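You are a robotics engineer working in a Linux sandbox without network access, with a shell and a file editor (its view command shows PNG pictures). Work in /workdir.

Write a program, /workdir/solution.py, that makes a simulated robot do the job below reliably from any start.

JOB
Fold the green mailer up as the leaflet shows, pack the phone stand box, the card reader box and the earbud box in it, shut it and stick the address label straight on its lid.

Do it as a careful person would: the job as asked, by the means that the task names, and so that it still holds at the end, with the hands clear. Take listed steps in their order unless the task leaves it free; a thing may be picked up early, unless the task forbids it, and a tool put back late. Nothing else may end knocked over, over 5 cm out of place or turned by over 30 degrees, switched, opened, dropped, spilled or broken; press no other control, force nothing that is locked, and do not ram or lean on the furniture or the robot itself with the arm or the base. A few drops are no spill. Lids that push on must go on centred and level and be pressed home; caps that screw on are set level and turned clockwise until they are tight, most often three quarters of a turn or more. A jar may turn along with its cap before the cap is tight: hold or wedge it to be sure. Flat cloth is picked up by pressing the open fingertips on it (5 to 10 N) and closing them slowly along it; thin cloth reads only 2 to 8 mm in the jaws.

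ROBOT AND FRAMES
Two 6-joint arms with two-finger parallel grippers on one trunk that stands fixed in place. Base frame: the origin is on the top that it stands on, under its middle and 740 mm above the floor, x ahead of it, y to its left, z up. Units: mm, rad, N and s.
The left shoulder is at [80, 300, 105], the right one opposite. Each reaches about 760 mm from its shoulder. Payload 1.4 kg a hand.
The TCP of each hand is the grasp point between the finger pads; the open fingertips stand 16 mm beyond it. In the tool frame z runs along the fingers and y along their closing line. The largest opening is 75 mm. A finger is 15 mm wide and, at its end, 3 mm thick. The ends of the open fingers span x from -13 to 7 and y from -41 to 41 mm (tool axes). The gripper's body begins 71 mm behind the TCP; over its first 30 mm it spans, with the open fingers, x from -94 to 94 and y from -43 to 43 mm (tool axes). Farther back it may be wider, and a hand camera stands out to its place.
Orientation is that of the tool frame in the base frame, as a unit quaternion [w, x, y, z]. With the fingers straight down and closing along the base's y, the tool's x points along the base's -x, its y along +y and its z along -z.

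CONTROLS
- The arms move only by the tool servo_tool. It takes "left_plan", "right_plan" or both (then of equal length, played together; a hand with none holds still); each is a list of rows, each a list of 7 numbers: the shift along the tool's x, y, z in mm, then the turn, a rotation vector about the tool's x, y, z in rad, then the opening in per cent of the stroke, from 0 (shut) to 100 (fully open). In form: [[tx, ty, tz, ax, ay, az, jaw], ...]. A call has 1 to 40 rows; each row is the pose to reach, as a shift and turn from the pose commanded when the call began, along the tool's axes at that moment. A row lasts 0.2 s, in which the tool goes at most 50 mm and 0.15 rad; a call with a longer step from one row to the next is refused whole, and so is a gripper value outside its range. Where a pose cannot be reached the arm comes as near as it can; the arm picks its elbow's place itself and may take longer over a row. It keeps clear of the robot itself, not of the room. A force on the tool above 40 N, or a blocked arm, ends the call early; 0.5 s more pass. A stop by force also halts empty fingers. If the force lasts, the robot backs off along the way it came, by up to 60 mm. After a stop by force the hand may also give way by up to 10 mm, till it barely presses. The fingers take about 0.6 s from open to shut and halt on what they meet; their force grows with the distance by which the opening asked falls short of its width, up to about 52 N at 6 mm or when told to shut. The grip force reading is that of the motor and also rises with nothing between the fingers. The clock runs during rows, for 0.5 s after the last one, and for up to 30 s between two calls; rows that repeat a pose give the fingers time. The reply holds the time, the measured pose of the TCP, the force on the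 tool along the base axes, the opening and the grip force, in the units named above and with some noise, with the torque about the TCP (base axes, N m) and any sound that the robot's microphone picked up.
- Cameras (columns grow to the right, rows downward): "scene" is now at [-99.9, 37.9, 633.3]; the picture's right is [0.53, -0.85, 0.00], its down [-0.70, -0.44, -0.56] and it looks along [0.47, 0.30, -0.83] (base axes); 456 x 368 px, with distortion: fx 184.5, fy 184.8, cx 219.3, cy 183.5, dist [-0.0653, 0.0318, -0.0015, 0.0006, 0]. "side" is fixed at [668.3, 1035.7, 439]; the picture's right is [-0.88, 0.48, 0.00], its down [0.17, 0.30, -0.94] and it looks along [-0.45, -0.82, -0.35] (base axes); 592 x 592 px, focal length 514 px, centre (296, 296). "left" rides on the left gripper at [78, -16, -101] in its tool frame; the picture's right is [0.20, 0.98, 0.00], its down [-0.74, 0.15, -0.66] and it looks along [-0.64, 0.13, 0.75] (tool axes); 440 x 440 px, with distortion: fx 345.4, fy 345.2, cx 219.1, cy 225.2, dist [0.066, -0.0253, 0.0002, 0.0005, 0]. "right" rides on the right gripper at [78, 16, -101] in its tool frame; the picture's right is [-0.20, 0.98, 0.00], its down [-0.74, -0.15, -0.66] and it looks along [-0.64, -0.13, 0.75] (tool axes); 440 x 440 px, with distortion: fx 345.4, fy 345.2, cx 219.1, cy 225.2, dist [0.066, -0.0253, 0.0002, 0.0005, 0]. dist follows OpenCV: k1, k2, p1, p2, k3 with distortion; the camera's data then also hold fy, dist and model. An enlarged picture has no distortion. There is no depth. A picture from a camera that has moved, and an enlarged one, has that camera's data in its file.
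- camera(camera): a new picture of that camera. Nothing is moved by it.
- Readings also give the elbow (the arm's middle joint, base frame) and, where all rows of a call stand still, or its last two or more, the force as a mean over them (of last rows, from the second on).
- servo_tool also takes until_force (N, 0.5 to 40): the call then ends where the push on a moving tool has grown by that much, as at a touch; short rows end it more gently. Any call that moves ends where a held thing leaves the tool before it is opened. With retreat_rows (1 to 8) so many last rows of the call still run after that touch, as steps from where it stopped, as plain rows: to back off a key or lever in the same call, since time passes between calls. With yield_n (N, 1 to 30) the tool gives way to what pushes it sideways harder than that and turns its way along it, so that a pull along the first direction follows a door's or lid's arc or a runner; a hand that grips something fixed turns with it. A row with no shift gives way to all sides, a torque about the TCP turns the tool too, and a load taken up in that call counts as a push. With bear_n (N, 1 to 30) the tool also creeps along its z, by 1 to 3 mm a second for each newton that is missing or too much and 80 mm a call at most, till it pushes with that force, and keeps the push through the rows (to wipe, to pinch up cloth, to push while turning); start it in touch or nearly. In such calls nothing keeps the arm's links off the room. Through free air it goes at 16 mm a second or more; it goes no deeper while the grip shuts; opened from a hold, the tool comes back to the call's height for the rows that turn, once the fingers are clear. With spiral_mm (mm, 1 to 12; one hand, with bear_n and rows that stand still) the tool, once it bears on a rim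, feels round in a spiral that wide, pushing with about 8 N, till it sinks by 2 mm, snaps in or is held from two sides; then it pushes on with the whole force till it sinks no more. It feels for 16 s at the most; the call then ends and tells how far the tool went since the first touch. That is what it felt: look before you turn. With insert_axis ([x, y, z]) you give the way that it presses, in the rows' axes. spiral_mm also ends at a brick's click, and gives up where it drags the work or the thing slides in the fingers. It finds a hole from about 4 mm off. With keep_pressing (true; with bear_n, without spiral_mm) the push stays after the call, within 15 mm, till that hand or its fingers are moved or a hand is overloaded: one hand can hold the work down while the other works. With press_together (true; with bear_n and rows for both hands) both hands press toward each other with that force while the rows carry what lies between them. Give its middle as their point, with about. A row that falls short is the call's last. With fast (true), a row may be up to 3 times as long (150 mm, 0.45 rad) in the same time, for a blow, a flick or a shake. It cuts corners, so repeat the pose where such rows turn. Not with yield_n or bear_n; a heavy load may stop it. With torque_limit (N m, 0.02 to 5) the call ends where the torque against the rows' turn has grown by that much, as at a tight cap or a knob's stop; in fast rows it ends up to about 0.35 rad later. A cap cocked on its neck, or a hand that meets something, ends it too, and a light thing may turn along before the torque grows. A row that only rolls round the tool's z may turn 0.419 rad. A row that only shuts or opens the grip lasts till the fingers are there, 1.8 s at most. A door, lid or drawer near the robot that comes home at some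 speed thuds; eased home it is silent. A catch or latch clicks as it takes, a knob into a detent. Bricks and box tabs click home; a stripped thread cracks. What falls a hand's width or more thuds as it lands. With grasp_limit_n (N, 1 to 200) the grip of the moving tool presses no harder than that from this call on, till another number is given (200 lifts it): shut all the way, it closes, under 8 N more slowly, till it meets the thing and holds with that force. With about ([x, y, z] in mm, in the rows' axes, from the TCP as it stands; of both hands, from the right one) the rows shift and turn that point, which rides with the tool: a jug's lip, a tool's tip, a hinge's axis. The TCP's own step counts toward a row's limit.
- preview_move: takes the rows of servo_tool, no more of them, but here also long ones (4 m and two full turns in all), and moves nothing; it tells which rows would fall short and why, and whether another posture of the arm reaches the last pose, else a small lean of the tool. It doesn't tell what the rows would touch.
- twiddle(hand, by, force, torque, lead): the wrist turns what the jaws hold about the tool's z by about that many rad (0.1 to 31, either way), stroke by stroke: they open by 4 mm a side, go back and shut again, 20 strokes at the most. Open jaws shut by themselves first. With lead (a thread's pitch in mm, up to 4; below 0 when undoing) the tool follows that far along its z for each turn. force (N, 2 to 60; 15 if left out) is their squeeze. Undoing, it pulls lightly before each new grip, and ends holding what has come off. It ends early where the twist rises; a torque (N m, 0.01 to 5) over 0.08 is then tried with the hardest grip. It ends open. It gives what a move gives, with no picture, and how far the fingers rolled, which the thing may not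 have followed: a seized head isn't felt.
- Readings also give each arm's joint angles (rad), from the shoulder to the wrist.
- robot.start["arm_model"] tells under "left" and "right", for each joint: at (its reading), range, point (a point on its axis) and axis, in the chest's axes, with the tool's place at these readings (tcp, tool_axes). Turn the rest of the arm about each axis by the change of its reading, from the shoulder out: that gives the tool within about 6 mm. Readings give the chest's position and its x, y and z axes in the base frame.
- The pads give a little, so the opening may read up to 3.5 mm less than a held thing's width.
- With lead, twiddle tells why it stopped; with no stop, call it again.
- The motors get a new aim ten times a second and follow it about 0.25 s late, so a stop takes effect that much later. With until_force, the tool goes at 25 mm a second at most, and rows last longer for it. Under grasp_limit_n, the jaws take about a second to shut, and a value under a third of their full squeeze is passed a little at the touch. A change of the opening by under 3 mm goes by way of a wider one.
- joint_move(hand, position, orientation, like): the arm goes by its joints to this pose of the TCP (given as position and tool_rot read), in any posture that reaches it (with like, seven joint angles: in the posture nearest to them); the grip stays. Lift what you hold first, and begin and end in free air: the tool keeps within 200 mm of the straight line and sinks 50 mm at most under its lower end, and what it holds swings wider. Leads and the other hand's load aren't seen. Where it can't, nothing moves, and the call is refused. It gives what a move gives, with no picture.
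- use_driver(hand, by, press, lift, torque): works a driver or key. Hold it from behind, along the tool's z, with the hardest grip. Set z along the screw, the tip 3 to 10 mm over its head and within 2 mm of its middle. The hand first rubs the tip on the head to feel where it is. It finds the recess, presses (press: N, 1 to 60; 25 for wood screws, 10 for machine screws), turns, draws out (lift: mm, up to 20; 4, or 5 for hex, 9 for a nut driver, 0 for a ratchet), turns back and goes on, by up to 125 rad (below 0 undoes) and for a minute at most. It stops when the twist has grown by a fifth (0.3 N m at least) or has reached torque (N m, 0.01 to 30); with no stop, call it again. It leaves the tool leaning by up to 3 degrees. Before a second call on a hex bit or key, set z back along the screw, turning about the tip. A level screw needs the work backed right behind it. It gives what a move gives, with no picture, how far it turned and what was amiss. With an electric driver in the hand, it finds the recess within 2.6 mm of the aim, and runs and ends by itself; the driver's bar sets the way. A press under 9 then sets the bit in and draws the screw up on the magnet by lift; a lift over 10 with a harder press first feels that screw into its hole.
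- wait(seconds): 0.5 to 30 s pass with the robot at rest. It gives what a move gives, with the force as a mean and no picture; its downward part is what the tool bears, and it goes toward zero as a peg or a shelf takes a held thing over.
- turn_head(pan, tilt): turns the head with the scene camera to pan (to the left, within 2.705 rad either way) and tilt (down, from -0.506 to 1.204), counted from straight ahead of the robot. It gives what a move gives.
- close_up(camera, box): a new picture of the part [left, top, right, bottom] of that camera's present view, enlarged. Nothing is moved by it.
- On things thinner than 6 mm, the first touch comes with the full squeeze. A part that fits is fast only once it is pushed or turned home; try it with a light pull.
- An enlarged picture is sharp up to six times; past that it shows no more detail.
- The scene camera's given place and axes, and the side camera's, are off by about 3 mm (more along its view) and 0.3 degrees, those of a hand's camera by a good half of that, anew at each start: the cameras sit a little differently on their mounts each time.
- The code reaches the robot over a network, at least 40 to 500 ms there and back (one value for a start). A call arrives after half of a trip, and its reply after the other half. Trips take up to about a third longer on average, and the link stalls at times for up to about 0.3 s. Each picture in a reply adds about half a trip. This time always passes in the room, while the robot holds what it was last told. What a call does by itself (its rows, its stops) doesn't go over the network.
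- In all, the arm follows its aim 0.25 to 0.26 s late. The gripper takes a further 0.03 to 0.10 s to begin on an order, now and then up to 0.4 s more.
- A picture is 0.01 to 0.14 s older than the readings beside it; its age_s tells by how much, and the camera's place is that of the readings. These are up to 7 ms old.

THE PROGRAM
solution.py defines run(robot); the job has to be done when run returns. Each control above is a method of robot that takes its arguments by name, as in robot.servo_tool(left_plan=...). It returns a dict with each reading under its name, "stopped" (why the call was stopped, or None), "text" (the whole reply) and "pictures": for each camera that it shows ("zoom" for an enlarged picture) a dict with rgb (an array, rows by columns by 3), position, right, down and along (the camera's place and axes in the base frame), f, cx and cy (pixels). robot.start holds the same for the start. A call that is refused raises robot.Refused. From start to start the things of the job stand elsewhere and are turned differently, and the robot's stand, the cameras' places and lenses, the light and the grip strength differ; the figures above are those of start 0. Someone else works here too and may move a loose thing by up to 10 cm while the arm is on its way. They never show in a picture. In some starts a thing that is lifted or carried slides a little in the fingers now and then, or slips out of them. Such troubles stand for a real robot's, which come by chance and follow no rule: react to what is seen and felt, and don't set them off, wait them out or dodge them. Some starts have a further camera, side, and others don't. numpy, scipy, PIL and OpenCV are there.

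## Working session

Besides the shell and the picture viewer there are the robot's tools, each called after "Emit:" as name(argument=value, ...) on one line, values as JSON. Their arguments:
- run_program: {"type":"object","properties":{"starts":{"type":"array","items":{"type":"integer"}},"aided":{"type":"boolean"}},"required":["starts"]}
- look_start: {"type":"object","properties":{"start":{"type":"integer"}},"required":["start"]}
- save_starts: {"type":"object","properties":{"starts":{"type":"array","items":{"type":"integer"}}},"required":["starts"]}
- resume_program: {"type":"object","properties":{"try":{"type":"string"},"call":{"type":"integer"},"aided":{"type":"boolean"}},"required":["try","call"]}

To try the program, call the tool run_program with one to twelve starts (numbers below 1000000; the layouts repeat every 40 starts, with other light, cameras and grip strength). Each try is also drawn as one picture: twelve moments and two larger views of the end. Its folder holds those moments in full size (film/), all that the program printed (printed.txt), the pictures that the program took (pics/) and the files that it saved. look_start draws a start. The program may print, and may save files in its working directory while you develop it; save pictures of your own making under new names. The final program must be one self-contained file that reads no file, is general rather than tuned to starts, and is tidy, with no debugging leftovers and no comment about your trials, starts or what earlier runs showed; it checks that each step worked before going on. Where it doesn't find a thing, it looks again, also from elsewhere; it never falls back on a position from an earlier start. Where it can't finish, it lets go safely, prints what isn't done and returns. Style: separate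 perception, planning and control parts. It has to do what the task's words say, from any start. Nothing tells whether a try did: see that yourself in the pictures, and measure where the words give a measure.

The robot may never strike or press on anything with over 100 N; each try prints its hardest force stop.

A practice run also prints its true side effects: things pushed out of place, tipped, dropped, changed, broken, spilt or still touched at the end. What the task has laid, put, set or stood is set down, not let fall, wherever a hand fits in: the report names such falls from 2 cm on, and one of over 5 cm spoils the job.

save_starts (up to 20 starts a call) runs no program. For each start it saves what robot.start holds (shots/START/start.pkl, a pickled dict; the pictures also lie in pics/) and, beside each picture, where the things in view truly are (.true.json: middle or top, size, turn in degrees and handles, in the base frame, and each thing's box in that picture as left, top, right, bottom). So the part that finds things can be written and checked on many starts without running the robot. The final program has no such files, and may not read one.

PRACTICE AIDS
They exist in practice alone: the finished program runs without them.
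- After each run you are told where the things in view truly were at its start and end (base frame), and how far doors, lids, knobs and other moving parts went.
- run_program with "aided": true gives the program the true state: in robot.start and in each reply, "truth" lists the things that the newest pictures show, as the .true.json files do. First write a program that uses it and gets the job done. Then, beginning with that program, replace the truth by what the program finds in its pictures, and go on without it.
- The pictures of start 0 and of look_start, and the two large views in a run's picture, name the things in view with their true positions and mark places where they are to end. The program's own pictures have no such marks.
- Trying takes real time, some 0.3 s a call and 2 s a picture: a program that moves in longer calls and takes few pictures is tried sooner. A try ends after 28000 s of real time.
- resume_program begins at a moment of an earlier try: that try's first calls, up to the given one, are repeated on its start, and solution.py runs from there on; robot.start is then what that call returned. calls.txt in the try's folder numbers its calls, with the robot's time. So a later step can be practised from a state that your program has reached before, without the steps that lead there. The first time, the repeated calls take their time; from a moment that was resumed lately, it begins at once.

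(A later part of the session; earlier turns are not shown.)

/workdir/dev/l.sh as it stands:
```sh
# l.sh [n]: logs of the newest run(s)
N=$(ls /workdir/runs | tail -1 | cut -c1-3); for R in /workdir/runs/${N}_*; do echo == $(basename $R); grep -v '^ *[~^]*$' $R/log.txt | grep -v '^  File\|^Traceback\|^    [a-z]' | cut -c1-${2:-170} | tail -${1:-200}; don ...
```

Emit:
run_program(starts=[18,23,9,30], aided=true)

```text
start 18: the program ran to its end; ended at 151 s after 78 calls; force stops 0; side effects: none; picture: runs/043_start18/film.png
truly, at the start (base frame, mm): green mailer middle [271.0, 169.0, 2.0], turned 103.0 degrees; phone stand box middle [226.0, -181.0, 9.0], turned -142.0 degrees; green mailer inside top [267.0, 168.0, 3.0], turned 103.0 degrees; card reader box middle [108.0, -107.0, 9.0], turned -79.0 degrees; earbud box middle [344.0, -295.0, 10.0], turned -116.0 degrees; address label middle [263.0, 490.0, 75.0], turned 51.0 degrees; green mailer right front ear middle [332.0, 314.0, 2.0], turned to -0.0 degrees (shut 90.0, open 0.0); green mailer front wall middle [362.0, 190.0, 2.0], turned to 0.0 degrees (shut 90.0, open 0.0); green mailer right outer wall middle [240.0, 301.0, 2.0], turned to 0.0 degrees (shut 90.0, open 0.0); green mailer right wall top middle [232.0, 336.0, 2.0], turned to 0.0 degrees (shut 90.0, open 0.0); green mailer right inner wall middle [224.0, 371.0, 2.0], turned to 0.0 degrees (shut 90.0, open 0.0); green mailer left front ear middle [391.0, 66.0, 2.0], turned to -0.0 degrees (shut 90.0, open 0.0); green mailer right back ear middle [152.0, 272.0, 2.0], turned to 0.0 degrees (shut 90.0, open 0.0); label feeder middle [235.0, 514.0, 38.0], turned 51.0 degrees; green mailer back wall middle [179.0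, 147.0, 2.0], turned to -0.0 degrees (shut 90.0, open 0.0); green mailer left inner wall middle [319.0, -33.0, 2.0], turned to 0.0 degrees (shut 90.0, open 0.0)
truly, at the end (base frame, mm): green mailer middle [262.0, 162.0, 2.0], turned 99.0 degrees; phone stand box middle [226.0, -181.0, 9.0], turned -142.0 degrees; green mailer inside top [258.0, 161.0, 3.0], turned 99.0 degrees; card reader box middle [108.0, -107.0, 9.0], turned -79.0 degrees; earbud box middle [344.0, -295.0, 10.0], turned -116.0 degrees; address label middle [263.0, 490.0, 75.0], turned 51.0 degrees; green mailer left outer wall middle [284.0, 28.0, 2.0], turned to 0.0 degrees (shut 90.0, open 0.0); green mailer left back ear middle [191.0, 21.0, 3.0], turned to 3.9 degrees (shut 90.0, open 0.0); green mailer left wall top middle [290.0, -8.0, 2.0], turned to 0.2 degrees (shut 90.0, open 0.0); green mailer left inner wall middle [296.0, -43.0, 2.0], turned to 0.1 degrees (shut 90.0, open 0.0); green mailer left front ear middle [373.0, 51.0, 10.0], turned to 0.0 degrees (shut 90.0, open 0.0); green mailer back wall middle [169.0, 146.0, 2.0], turned to 0.0 degrees (shut 90.0, open 0.0); green mailer left lid wing middle [96.0, 17.0, 2.0], turned to 0.1 degrees (shut 90.0, open 0.0); green mailer front wall middle [353.0, 177.0, 11.0], turned to 16.4 degrees (shut 90.0, open 0.0); green mailer lid middle [78.0, 131.0, 2.0], turned to 0.1 degrees (shut 90.0, open 0.0); green mailer right back ear middle [150.0, 272.0, 2.0], turned to 0.1 degrees (shut 90.0, open 0.0)
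truly, parts that move: green mailer right front ear turns from 90 (shut) to 0 (open) degrees: -0 at the start, -0 to -0 on the way, 0 at the end; green mailer front wall turns from 90 (shut) to 0 (open) degrees: 0 at the start, 0 to 35.9 on the way, 16.4 at the end; green mailer right outer wall turns from 90 (shut) to 0 (open) degrees: 0 at the start, 0 to 0.2 on the way, 0.1 at the end; green mailer right wall top turns from 90 (shut) to 0 (open) degrees: 0 at the start, 0 to 0 on the way, -0 at the end; green mailer right inner wall turns from 90 (shut) to 0 (open) degrees: 0 at the start, 0 to 0 on the way, 0 at the end; green mailer left front ear turns from 90 (shut) to 0 (open) degrees: -0 at the start, -0 to -0 on the way, 0 at the end; green mailer right back ear turns from 90 (shut) to 0 (open) degrees: 0 at the start, 0 to 0.1 on the way, 0.1 at the end; green mailer back wall turns from 90 (shut) to 0 (open) degrees: -0 at the start, -0 to 13.3 on the way, 0 at the end

start 23: the program ran to its end; ended at 122 s after 61 calls; force stops 1, the hardest at 40 N; side effects: none; picture: runs/043_start23/film.png
truly, at the start (base frame, mm): green mailer middle [259.0, 95.0, 2.0], turned 86.0 degrees; phone stand box middle [284.0, -264.0, 9.0], turned 64.0 degrees; green mailer inside top [255.0, 95.0, 3.0], turned 86.0 degrees; card reader box middle [3.0, -109.0, 9.0], turned 95.0 degrees; earbud box middle [328.0, -152.0, 10.0], turned -24.0 degrees; address label middle [266.0, 519.0, 75.0], turned 106.0 degrees; green mailer right front ear middle [360.0, 216.0, 2.0], turned to -0.0 degrees (shut 90.0, open 0.0); green mailer right inner wall middle [272.0, 301.0, 2.0], turned to 0.0 degrees (shut 90.0, open 0.0); green mailer right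 wall top middle [270.0, 266.0, 2.0], turned to 0.0 degrees (shut 90.0, open 0.0); green mailer right outer wall middle [268.0, 230.0, 2.0], turned to 0.0 degrees (shut 90.0, open 0.0); green mailer front wall middle [352.0, 89.0, 2.0], turned to 0.0 degrees (shut 90.0, open 0.0); green mailer right back ear middle [175.0, 228.0, 2.0], turned to 0.0 degrees (shut 90.0, open 0.0); green mailer left inner wall middle [246.0, -112.0, 2.0], turned to 0.0 degrees (shut 90.0, open 0.0); label feeder middle [230.0, 509.0, 38.0], turned 106.0 degrees; green mailer left front ear middle [343.0, -38.0, 2.0], turned to -0.0 degrees (shut 90.0, open 0.0); green mailer left wall top middle [248.0, -77.0, 2.0], turned to 0.0 degrees (shut 90.0, open 0.0)
truly, at the end (base frame, mm): green mailer middle [247.0, 94.0, 2.0], turned 85.0 degrees; phone stand box middle [284.0, -264.0, 9.0], turned 64.0 degrees; green mailer inside top [243.0, 94.0, 3.0], turned 85.0 degrees; card reader box middle [3.0, -109.0, 9.0], turned 95.0 degrees; earbud box middle [328.0, -152.0, 10.0], turned -24.0 degrees; address label middle [266.0, 519.0, 75.0], turned 106.0 degrees; green mailer left back ear middle [145.0, -26.0, 4.0], turned to 3.9 degrees (shut 90.0, open 0.0); green mailer left outer wall middle [236.0, -42.0, 2.0], turned to -0.0 degrees (shut 90.0, open 0.0); green mailer left wall top middle [233.0, -77.0, 2.0], turned to 0.1 degrees (shut 90.0, open 0.0); green mailer left lid wing middle [51.0, -7.0, 2.0], turned to 0.1 degrees (shut 90.0, open 0.0); green mailer back wall middle [153.0, 102.0, 2.0], turned to 0.1 degrees (shut 90.0, open 0.0); green mailer left inner wall middle [230.0, -113.0, 2.0], turned to 0.0 degrees (shut 90.0, open 0.0); green mailer lid middle [61.0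, 109.0, 2.0], turned to -0.2 degrees (shut 90.0, open 0.0); green mailer left front ear middle [329.0, -41.0, 2.0], turned to 0.1 degrees (shut 90.0, open 0.0); green mailer front wall middle [341.0, 86.0, 2.0], turned to 0.0 degrees (shut 90.0, open 0.0); green mailer tuck flap middle [-27.0, 116.0, 2.0], turned to 0.1 degrees (shut 90.0, open 0.0)
truly, parts that move: green mailer right front ear turns from 90 (shut) to 0 (open) degrees: -0 at the start, -0 to 0.1 on the way, 0.1 at the end; green mailer right inner wall turns from 90 (shut) to 0 (open) degrees: 0 at the start, 0 to 0 on the way, -0 at the end; green mailer right wall top turns from 90 (shut) to 0 (open) degrees: 0 at the start, 0 to 0 on the way, -0 at the end; green mailer right outer wall turns from 90 (shut) to 0 (open) degrees: 0 at the start, 0 to 0.3 on the way, 0.1 at the end; green mailer front wall turns from 90 (shut) to 0 (open) degrees: 0 at the start, 0 to 0.1 on the way, 0 at the end; green mailer right back ear turns from 90 (shut) to 0 (open) degrees: 0 at the start, 0 to 0 on the way, 0 at the end; green mailer left inner wall turns from 90 (shut) to 0 (open) degrees: 0 at the start, 0 to 0 on the way, 0 at the end; green mailer left front ear turns from 90 (shut) to 0 (open) degrees: -0 at the start, -0 to 0.1 on the way, 0.1 at the end

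start 9: the program ran to its end; ended at 159 s after 76 calls; force stops 0; side effects: none; picture: runs/043_start9/film.png
truly, at the start (base frame, mm): green mailer middle [296.0, 206.0, 2.0], turned 77.0 degrees; phone stand box middle [236.0, -88.0, 9.0], turned -79.0 degrees; green mailer inside top [292.0, 207.0, 3.0], turned 77.0 degrees; card reader box middle [102.0, -4.0, 9.0], turned 67.0 degrees; earbud box middle [354.0, -126.0, 10.0], turned -66.0 degrees; address label middle [48.0, 491.0, 75.0], turned 83.0 degrees; green mailer right front ear middle [415.0, 308.0, 2.0], turned to -0.0 degrees (shut 90.0, open 0.0); green mailer right outer wall middle [327.0, 338.0, 2.0], turned to 0.0 degrees (shut 90.0, open 0.0); green mailer right wall top middle [336.0, 373.0, 2.0], turned to 0.0 degrees (shut 90.0, open 0.0); green mailer front wall middle [387.0, 184.0, 2.0], turned to 0.0 degrees (shut 90.0, open 0.0); green mailer right inner wall middle [344.0, 407.0, 2.0], turned to 0.0 degrees (shut 90.0, open 0.0); green mailer right back ear middle [235.0, 351.0, 2.0], turned to 0.0 degrees (shut 90.0, open 0.0); green mailer back wall middle [204.0, 228.0, 2.0], turned to -0.0 degrees (shut 90.0, open 0.0); green mailer left front ear middle [356.0, 60.0, 2.0], turned to -0.0 degrees (shut 90.0, open 0.0); green mailer left outer wall middle [264.0, 74.0, 2.0], turned to 0.0 degrees (shut 90.0, open 0.0); green mailer right lid wing middle [141.0, 362.0, 2.0], turned to 0.0 degrees (shut 90.0, open 0.0)
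truly, at the end (base frame, mm): green mailer middle [286.0, 208.0, 2.0], turned 75.0 degrees; phone stand box middle [236.0, -88.0, 9.0], turned -79.0 degrees; green mailer inside top [282.0, 209.0, 3.0], turned 75.0 degrees; card reader box middle [102.0, -4.0, 9.0], turned 67.0 degrees; earbud box middle [354.0, -126.0, 10.0], turned -66.0 degrees; address label middle [48.0, 491.0, 75.0], turned 83.0 degrees; green mailer left back ear middle [164.0, 108.0, 2.0], turned to -0.0 degrees (shut 90.0, open 0.0); green mailer left outer wall middle [251.0, 77.0, 2.0], turned to 0.0 degrees (shut 90.0, open 0.0); green mailer left wall top middle [242.0, 42.0, 2.0], turned to 0.1 degrees (shut 90.0, open 0.0); green mailer left lid wing middle [75.0, 143.0, 2.0], turned to 0.2 degrees (shut 90.0, open 0.0); green mailer left inner wall middle [233.0, 8.0, 2.0], turned to 0.0 degrees (shut 90.0, open 0.0); green mailer back wall middle [194.0, 232.0, 2.0], turned to -0.1 degrees (shut 90.0, open 0.0); green mailer lid middle [105.0, 255.0, 2.0], turned to 0.0 degrees (shut 90.0, open 0.0); green mailer left front ear middle [341.0, 62.0, 12.0], turned to 0.0 degrees (shut 90.0, open 0.0); green mailer front wall middle [374.0, 185.0, 13.0], turned to 20.6 degrees (shut 90.0, open 0.0); green mailer tuck flap middle [19.0, 278.0, 2.0], turned to 0.0 degrees (shut 90.0, open 0.0)
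truly, parts that move: green mailer right front ear turns from 90 (shut) to 0 (open) degrees: -0 at the start, -0 to -0 on the way, 0 at the end; green mailer right outer wall turns from 90 (shut) to 0 (open) degrees: 0 at the start, 0 to 0.2 on the way, 0.2 at the end; green mailer right wall top turns from 90 (shut) to 0 (open) degrees: 0 at the start, 0 to 0 on the way, -0 at the end; green mailer front wall turns from 90 (shut) to 0 (open) degrees: 0 at the start, 0 to 54.1 on the way, 20.6 at the end; green mailer right inner wall turns from 90 (shut) to 0 (open) degrees: 0 at the start, 0 to 0 on the way, 0 at the end; green mailer right back ear turns from 90 (shut) to 0 (open) degrees: 0 at the start, 0 to 0 on the way, 0 at the end; green mailer back wall turns from 90 (shut) to 0 (open) degrees: -0 at the start, -0.2 to -0 on the way, -0.1 at the end; green mailer left front ear turns from 90 (shut) to 0 (open) degrees: -0 at the start, -0 to -0 on the way, 0 at the end

start 30: the program ran to its end; ended at 172 s after 71 calls; force stops 0; side effects: none; picture: runs/043_start30/film.png
truly, at the start (base frame, mm): green mailer middle [259.0, 227.0, 2.0], turned 102.0 degrees; phone stand box middle [158.0, -229.0, 9.0], turned 93.0 degrees; green mailer inside top [255.0, 227.0, 3.0], turned 102.0 degrees; card reader box middle [60.0, -160.0, 9.0], turned -119.0 degrees; earbud box middle [145.0, -20.0, 10.0], turned -34.0 degrees; address label middle [61.0, 491.0, 75.0], turned 93.0 degrees; green mailer front wall middle [351.0, 247.0, 2.0], turned to 0.0 degrees (shut 90.0, open 0.0); green mailer right front ear middle [323.0, 371.0, 2.0], turned to -0.0 degrees (shut 90.0, open 0.0); green mailer left front ear middle [376.0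, 122.0, 2.0], turned to -0.0 degrees (shut 90.0, open 0.0); green mailer right outer wall middle [230.0, 360.0, 2.0], turned to 0.0 degrees (shut 90.0, open 0.0); green mailer right wall top middle [223.0, 395.0, 2.0], turned to 0.0 degrees (shut 90.0, open 0.0); green mailer right inner wall middle [216.0, 430.0, 2.0], turned to 0.0 degrees (shut 90.0, open 0.0); green mailer left outer wall middle [287.0, 94.0, 2.0], turned to 0.0 degrees (shut 90.0, open 0.0); green mailer back wall middle [167.0, 208.0, 2.0], turned to -0.0 degrees (shut 90.0, open 0.0); green mailer left wall top middle [295.0, 59.0, 2.0], turned to 0.0 degrees (shut 90.0, open 0.0); green mailer right back ear middle [142.0, 333.0, 2.0], turned to 0.0 degrees (shut 90.0, open 0.0)
truly, at the end (base frame, mm): green mailer middle [254.0, 225.0, 2.0], turned 101.0 degrees; phone stand box middle [158.0, -229.0, 9.0], turned 93.0 degrees; green mailer inside top [251.0, 224.0, 4.0], turned 101.0 degrees; card reader box middle [60.0, -160.0, 9.0], turned -119.0 degrees; earbud box middle [145.0, -20.0, 10.0], turned -34.0 degrees; address label middle [61.0, 491.0, 75.0], turned 93.0 degrees; green mailer left back ear middle [187.0, 84.0, 9.0], turned to 12.7 degrees (shut 90.0, open 0.0); green mailer left outer wall middle [279.0, 92.0, 2.0], turned to -0.9 degrees (shut 90.0, open 0.0); green mailer left wall top middle [286.0, 56.0, 2.0], turned to 0.3 degrees (shut 90.0, open 0.0); green mailer left lid wing middle [92.0, 77.0, 4.0], turned to 0.1 degrees (shut 90.0, open 0.0); green mailer left inner wall middle [293.0, 22.0, 2.0], turned to 0.1 degrees (shut 90.0, open 0.0); green mailer back wall middle [162.0, 208.0, 3.0], turned to 1.4 degrees (shut 90.0, open 0.0); green mailer lid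 middle [71.0, 191.0, 4.0], turned to -0.8 degrees (shut 90.0, open 0.0); green mailer left front ear middle [367.0, 117.0, 13.0], turned to 0.0 degrees (shut 90.0, open 0.0); green mailer front wall middle [345.0, 242.0, 12.0], turned to 18.1 degrees (shut 90.0, open 0.0); green mailer tuck flap middle [-16.0, 175.0, 4.0], turned to 0.1 degrees (shut 90.0, open 0.0)
truly, parts that move: green mailer front wall turns from 90 (shut) to 0 (open) degrees: 0 at the start, 0 to 36.2 on the way, 18.1 at the end; green mailer right front ear turns from 90 (shut) to 0 (open) degrees: -0 at the start, -0 to -0 on the way, 0 at the end; green mailer left front ear turns from 90 (shut) to 0 (open) degrees: -0 at the start, -0 to -0 on the way, 0 at the end; green mailer right outer wall turns from 90 (shut) to 0 (open) degrees: 0 at the start, 0 to 0.2 on the way, 0.2 at the end; green mailer right wall top turns from 90 (shut) to 0 (open) degrees: 0 at the start, 0 to 0 on the way, -0 at the end; green mailer right inner wall turns from 90 (shut) to 0 (open) degrees: 0 at the start, 0 to 0 on the way, 0 at the end; green mailer left outer wall turns from 90 (shut) to 0 (open) degrees: 0 at the start, -0.9 to 0.2 on the way, -0.9 at the end; green mailer back wall turns from 90 (shut) to 0 (open) degrees: -0 at the start, -0 to 12.8 on the way, 1.4 at the end
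```

```bash
cd /workdir; sh dev/l.sh 200 130 | grep -v "feel\|DONE sur"
```

```text
== 043_start18
27 13 0
PLAN left 0.4 b0 d90 -> b0 d35 
  near [ 94 -27  14] e [ 0 -1  0] f0 l0.0 w75.1 g0 [ 2 -2  0] M[ 1 -1] y-0 t0 
  down [ 91 -25   3] e [-3  1  0] f0 l3.0 w70.9 g10 [ 1  0 19] M[ 2 -1] y-0 t0 front=3
  down [ 94 -24   1] e [ 0  2 -2] f0 l-0.5 w66.3 g5 [-2  0 21] M[ 2 -1] y-0 t0 
  down [ 94 -26   2] e [ 0  0 -1] f0 l1.9 w64.6 g9 [ 3 -2 19] M[ 2 -1] y-0 t0 front=2
  down [ 93 -25   8] e [-1  1  5] f0 l12.0 w63.2 g10 [ 1  1 17] M[ 2 -1] y-0 t0 front=12
  down [ 91 -25  15] e [-3  1 12] f0 l23.9 w61.0 g8 [ 3 -3 17] M[ 1 -1] y-0 t0 front=24
  down [ 87 -25  20] e [-8  1 17] f0 l35.5 w61.0 g8 [ 2  0 17] M[ 1 -1] y-0 t0 front=36
  down [ 76 -26  19] e [-18   0  16] f0 l45.7 w44.1 g0 [ 2 -2  8] M[-1 -1] y-0 t0 front=16
DONE front call 56 t=110 [269. 168.] 13 front=16
PLAN right 1.1 b90 d66 -> b144 d46 
  near [ -94 -106   16] e [ 0  0 -1] f0 l0.0 w74.6 g0 [-1  0 -3] M[2 0] y-0 t0 
  down [ -94 -111    3] e [-1 -5 -3] f0 l3.8 w67.5 g12 [-3  0 19] M[ 1 -1] y-0 t0 back=3
  down [ -94 -111    2] e [-1 -5 -4] f0 l-0.2 w61.6 g4 [-1  0 18] M[ 1 -1] y-0 t0 
  down [ -98 -112    1] e [-5 -6 -4] f0 l3.4 w58.5 g13 [-4  0 21] M[ 1 -1] y-0 t0 back=3
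  down [ -96 -112    6] e [-3 -5  1] f0 l10.6 w58.5 g12 [-4 -1 20] M[ 1 -1] y-0 t0 back=9 lid=-3 be-=6
  down [ -94 -111   10] e [-1 -4  5] f0 l18.7 w58.4 g11 [-3  0 17] M[ 1 -1] y-0 t0 back=13 lid=-9 be-=20
  down [ -86 -112    9] e [ 8 -6  3] f0 l25.3 w26.1 g0 [ 2  1 10] M[-2 -2] y-1 t0 be-=4
lift: the back flap did not stay up
== 043_start23
27 13 4
PLAN left 0.4 b0 d90 -> b0 d35 
  near [95 23 14] e [ 1 -1  0] f0 l0.0 w74.8 g0 [-5  5 -1] M[2 0] y-0 t0 
lift: stopped in row 13 (left hand): the force on the tool passed its limit at 40 N (the readings are from after the stop); the co
PLAN right 0.9 b90 d66 -> b151 d32 
  near [ -93 -106   18] e [1 1 1] f0 l0.0 w75.3 g0 [-1 -4  0] M[ 1 -3] y0 t0 
  down [ -95 -112    2] e [-2 -5 -4] f0 l3.8 w57.7 g6 [-4 -3 19] M[ 0 -3] y-1 t0 back=2
  down [ -95 -110    1] e [-1 -4 -4] f0 l1.2 w57.8 g7 [ 0 -4 23] M[ 0 -3] y-1 t0 
  down [ -95 -112    1] e [-1 -5 -5] f0 l2.7 w57.7 g10 [-5  0 21] M[ 0 -3] y-1 t0 
  down [ -92 -110    8] e [ 1 -4  2] f0 l12.2 w57.6 g9 [-8 -2 20] M[ 2 -4] y-1 t0 back=10 lid=-5
lift: stopped in row 3 (right hand): the held thing left the tool; the commanded pose is now the measured one
== 043_start30
30 16 0
PLAN left 0.4 b0 d90 -> b0 d35 
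  near [ 95 -52  14] e [ 0 -1  0] f0 l0.0 w74.8 g0 [-3  1  0] M[ 0 -1] y-0 t0 
  down [ 92 -49   3] e [-2  2  0] f0 l3.8 w70.5 g4 [ 2 -2 25] M[ 1 -1] y-0 t0 front=4
  down [ 94 -47   0] e [ 0  4 -3] f0 l-0.5 w64.0 g6 [ 2 -3 22] M[0 0] y-0 t0 
  down [ 96 -50   2] e [ 2  1 -1] f0 l2.3 w63.1 g12 [ 3  0 21] M[0 0] y-0 t0 front=2
  down [ 93 -49   8] e [-1  2  5] f0 l11.9 w62.7 g10 [ 3 -1 20] M[0 0] y-0 t0 front=12
  down [ 91 -49  15] e [-3  2 12] f0 l24.2 w62.0 g12 [ 2 -1 19] M[0 0] y-0 t0 front=24
  down [ 87 -48  20] e [-7  3 17] f0 l35.7 w61.9 g12 [ 3  0 16] M[0 0] y-0 t0 front=36
lift: stopped in row 3 (left hand): the held thing left the tool; the commanded pose is now the measured one
PLAN right 1.1 b90 d66 -> b144 d46 
  near [ -95 -109   15] e [-2 -2 -1] f0 l0.0 w74.9 g0 [2 3 1] M[-2 -1] y-0 t0 front=18
  down [ -94 -116    2] e [-1 -9 -3] f0 l3.7 w66.8 g3 [-3 -2 23] M[-2 -1] y-1 t0 front=18 back=2 be-=4
  down [ -94 -113    2] e [ 0 -7 -4] f0 l-0.3 w66.2 g4 [ 0 -2 24] M[-2 -1] y-1 t0 front=18
  down [ -97 -116    1] e [-4 -9 -5] f0 l2.2 w61.3 g14 [-2 -2 22] M[-2 -1] y-1 t0 front=18 back=2
  down [ -96 -116    6] e [-2 -9  0] f0 l10.0 w61.3 g13 [-2 -1 23] M[-2 -1] y-1 t0 front=18 back=9 be-=5
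  down [ -95 -114   11] e [-1 -7  6] f0 l18.4 w57.0 g13 [-2 -1 22] M[-2 -1] y-1 t0 front=18 back=13 lid=-4 be-=16
lift: stopped in row 3 (right hand): the held thing left the tool; the commanded pose is now the measured one
== 043_start9
30 16 4
PLAN left 0.4 b0 d90 -> b0 d35 
  near [ 96 -51  14] e [2 0 0] f0 l0.0 w75.0 g0 [ 4 -2  1] M[1 0] y1 t0 
  down [ 96 -50   3] e [2 1 0] f0 l4.0 w66.4 g6 [ 4 -1 18] M[1 0] y1 t0 front=3
  down [ 95 -49   0] e [ 1  2 -3] f0 l-0.1 w60.2 g9 [ 1  0 21] M[0 0] y1 t0 
  down [ 99 -50   3] e [5 1 0] f0 l3.5 w59.9 g14 [ 4 -2 20] M[0 0] y1 t0 front=3
  down [ 97 -50   9] e [3 1 6] f0 l13.0 w59.4 g14 [ 6 -1 18] M[0 0] y1 t0 front=12
  down [ 87 -49  14] e [-7  2 11] f0 l23.1 w59.3 g14 [ 3  0 19] M[-6  2] y-0 t0 front=22
  down [ 83 -50  20] e [-11   1  17] f0 l35.5 w59.3 g13 [ 3  0 19] M[-6  2] y-0 t0 front=35
  down [ 79 -50  25] e [-16   1  22] f0 l47.0 w59.3 g13 [ 4  0 17] M[-6  2] y-0 t0 front=46
  down [ 74 -51  27] e [-20   0  24] f0 l54.5 w59.3 g13 [ 6  2 14] M[-7  1] y-0 t0 front=54
  down [ 91 -50  17] e [-3  1 14] f0 l25.9 w69.1 g0 [-1 -1 19] M[-7  1] y-0 t0 front=20
DONE front call 60 t=125 [287. 210.] -14 front=20
PLAN right 0.7 b90 d74 -> b161 d33 
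  near [ -92 -107   15] e [ 1 -1  0] f0 l0.0 w75.0 g0 [-1 -8 -2] M[ 1 -1] y0 t0 
  down [ -88 -114    3] e [ 5 -8 -2] f0 l3.2 w30.7 g5 [ 1 -2 19] M[ 0 -1] y0 t0 
lift: the back flap did not stay up
```

```bash
cd /workdir; head -c 3000 runs/028_start23/printed.txt; grep -n "stopped" runs/043_start23/calls.txt | head; sed -n 38,46p runs/043_start23/calls.txt
```

```text
rel M[229, 77, 2] y78 t0 fw=35
held [-26.5  67.7   2.9] F[-6. 11. 33.] w0.0 g42 M[229, 76, 2] y78 t0 fw=35
90 cmd 95 [ 62.1 -18.7  54.7] F[10.  0. -2.] w0.1 g41 M[228, 74, 2] y77 t0 fw=91
  rel M[228, 74, 2] y77 t0 fw=45
  15s fw=45
110 cmd 111 [ 45.8 -17.2  55.5] F[10.  2. -2.] w0.1 g40 M[228, 73, 2] y77 t0 fw=108
  rel M[228, 73, 2] y77 t0 fw=54
  15s fw=54
130 cmd 136 [ 27.6 -17.9  48.5] F[10. -4.  4.] w0.1 g41 M[228, 72, 2] y77 t0 fw=128 rfe=-22
  rel M[228, 72, 2] y77 t0 fw=68 rfe=-7
  15s fw=68 rfe=-7
150 cmd 182 [12.1 -7.3 31.9] F[ 10. -12.  18.] w0.1 g41 M[225, 72, 2] y75 t0 fw=149 lfe=-35 rfe=-47
  rel M[225, 72, 2] y75 t0 fw=86 lfe=-16 rfe=-23
  15s fw=86 lfe=-16 rfe=-23
STOP stopped in row 3 (right hand): the force on the tool passed its limit at 45 N (the readings are from after the stop); the commanded pose is now the me
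170 cmd 202 [  6.4 -17.4  30.3] F[ 4. -7. 10.] w0.1 g40 M[223, 74, 2] y73 t0 fw=158 lfe=-71 rfe=-71
STOP stopped in row 5 (right hand): the force on the tool passed its limit at 47 N (the readings are from after the stop); the commanded pose is now the me
  rel M[223, 74, 2] y73 t0 fw=158 lfe=-69 rfe=-69
  15s fw=157 lfe=-66 rfe=-67
38 81.5 s servo_tool
39 82.5 s servo_tool
40 83.5 s servo_tool
41 84.5 s servo_tool
42 86.5 s servo_tool
43 87.5 s servo_tool
44 88.4 s servo_tool
45 91.5 s servo_tool
46 95.4 s servo_tool
```

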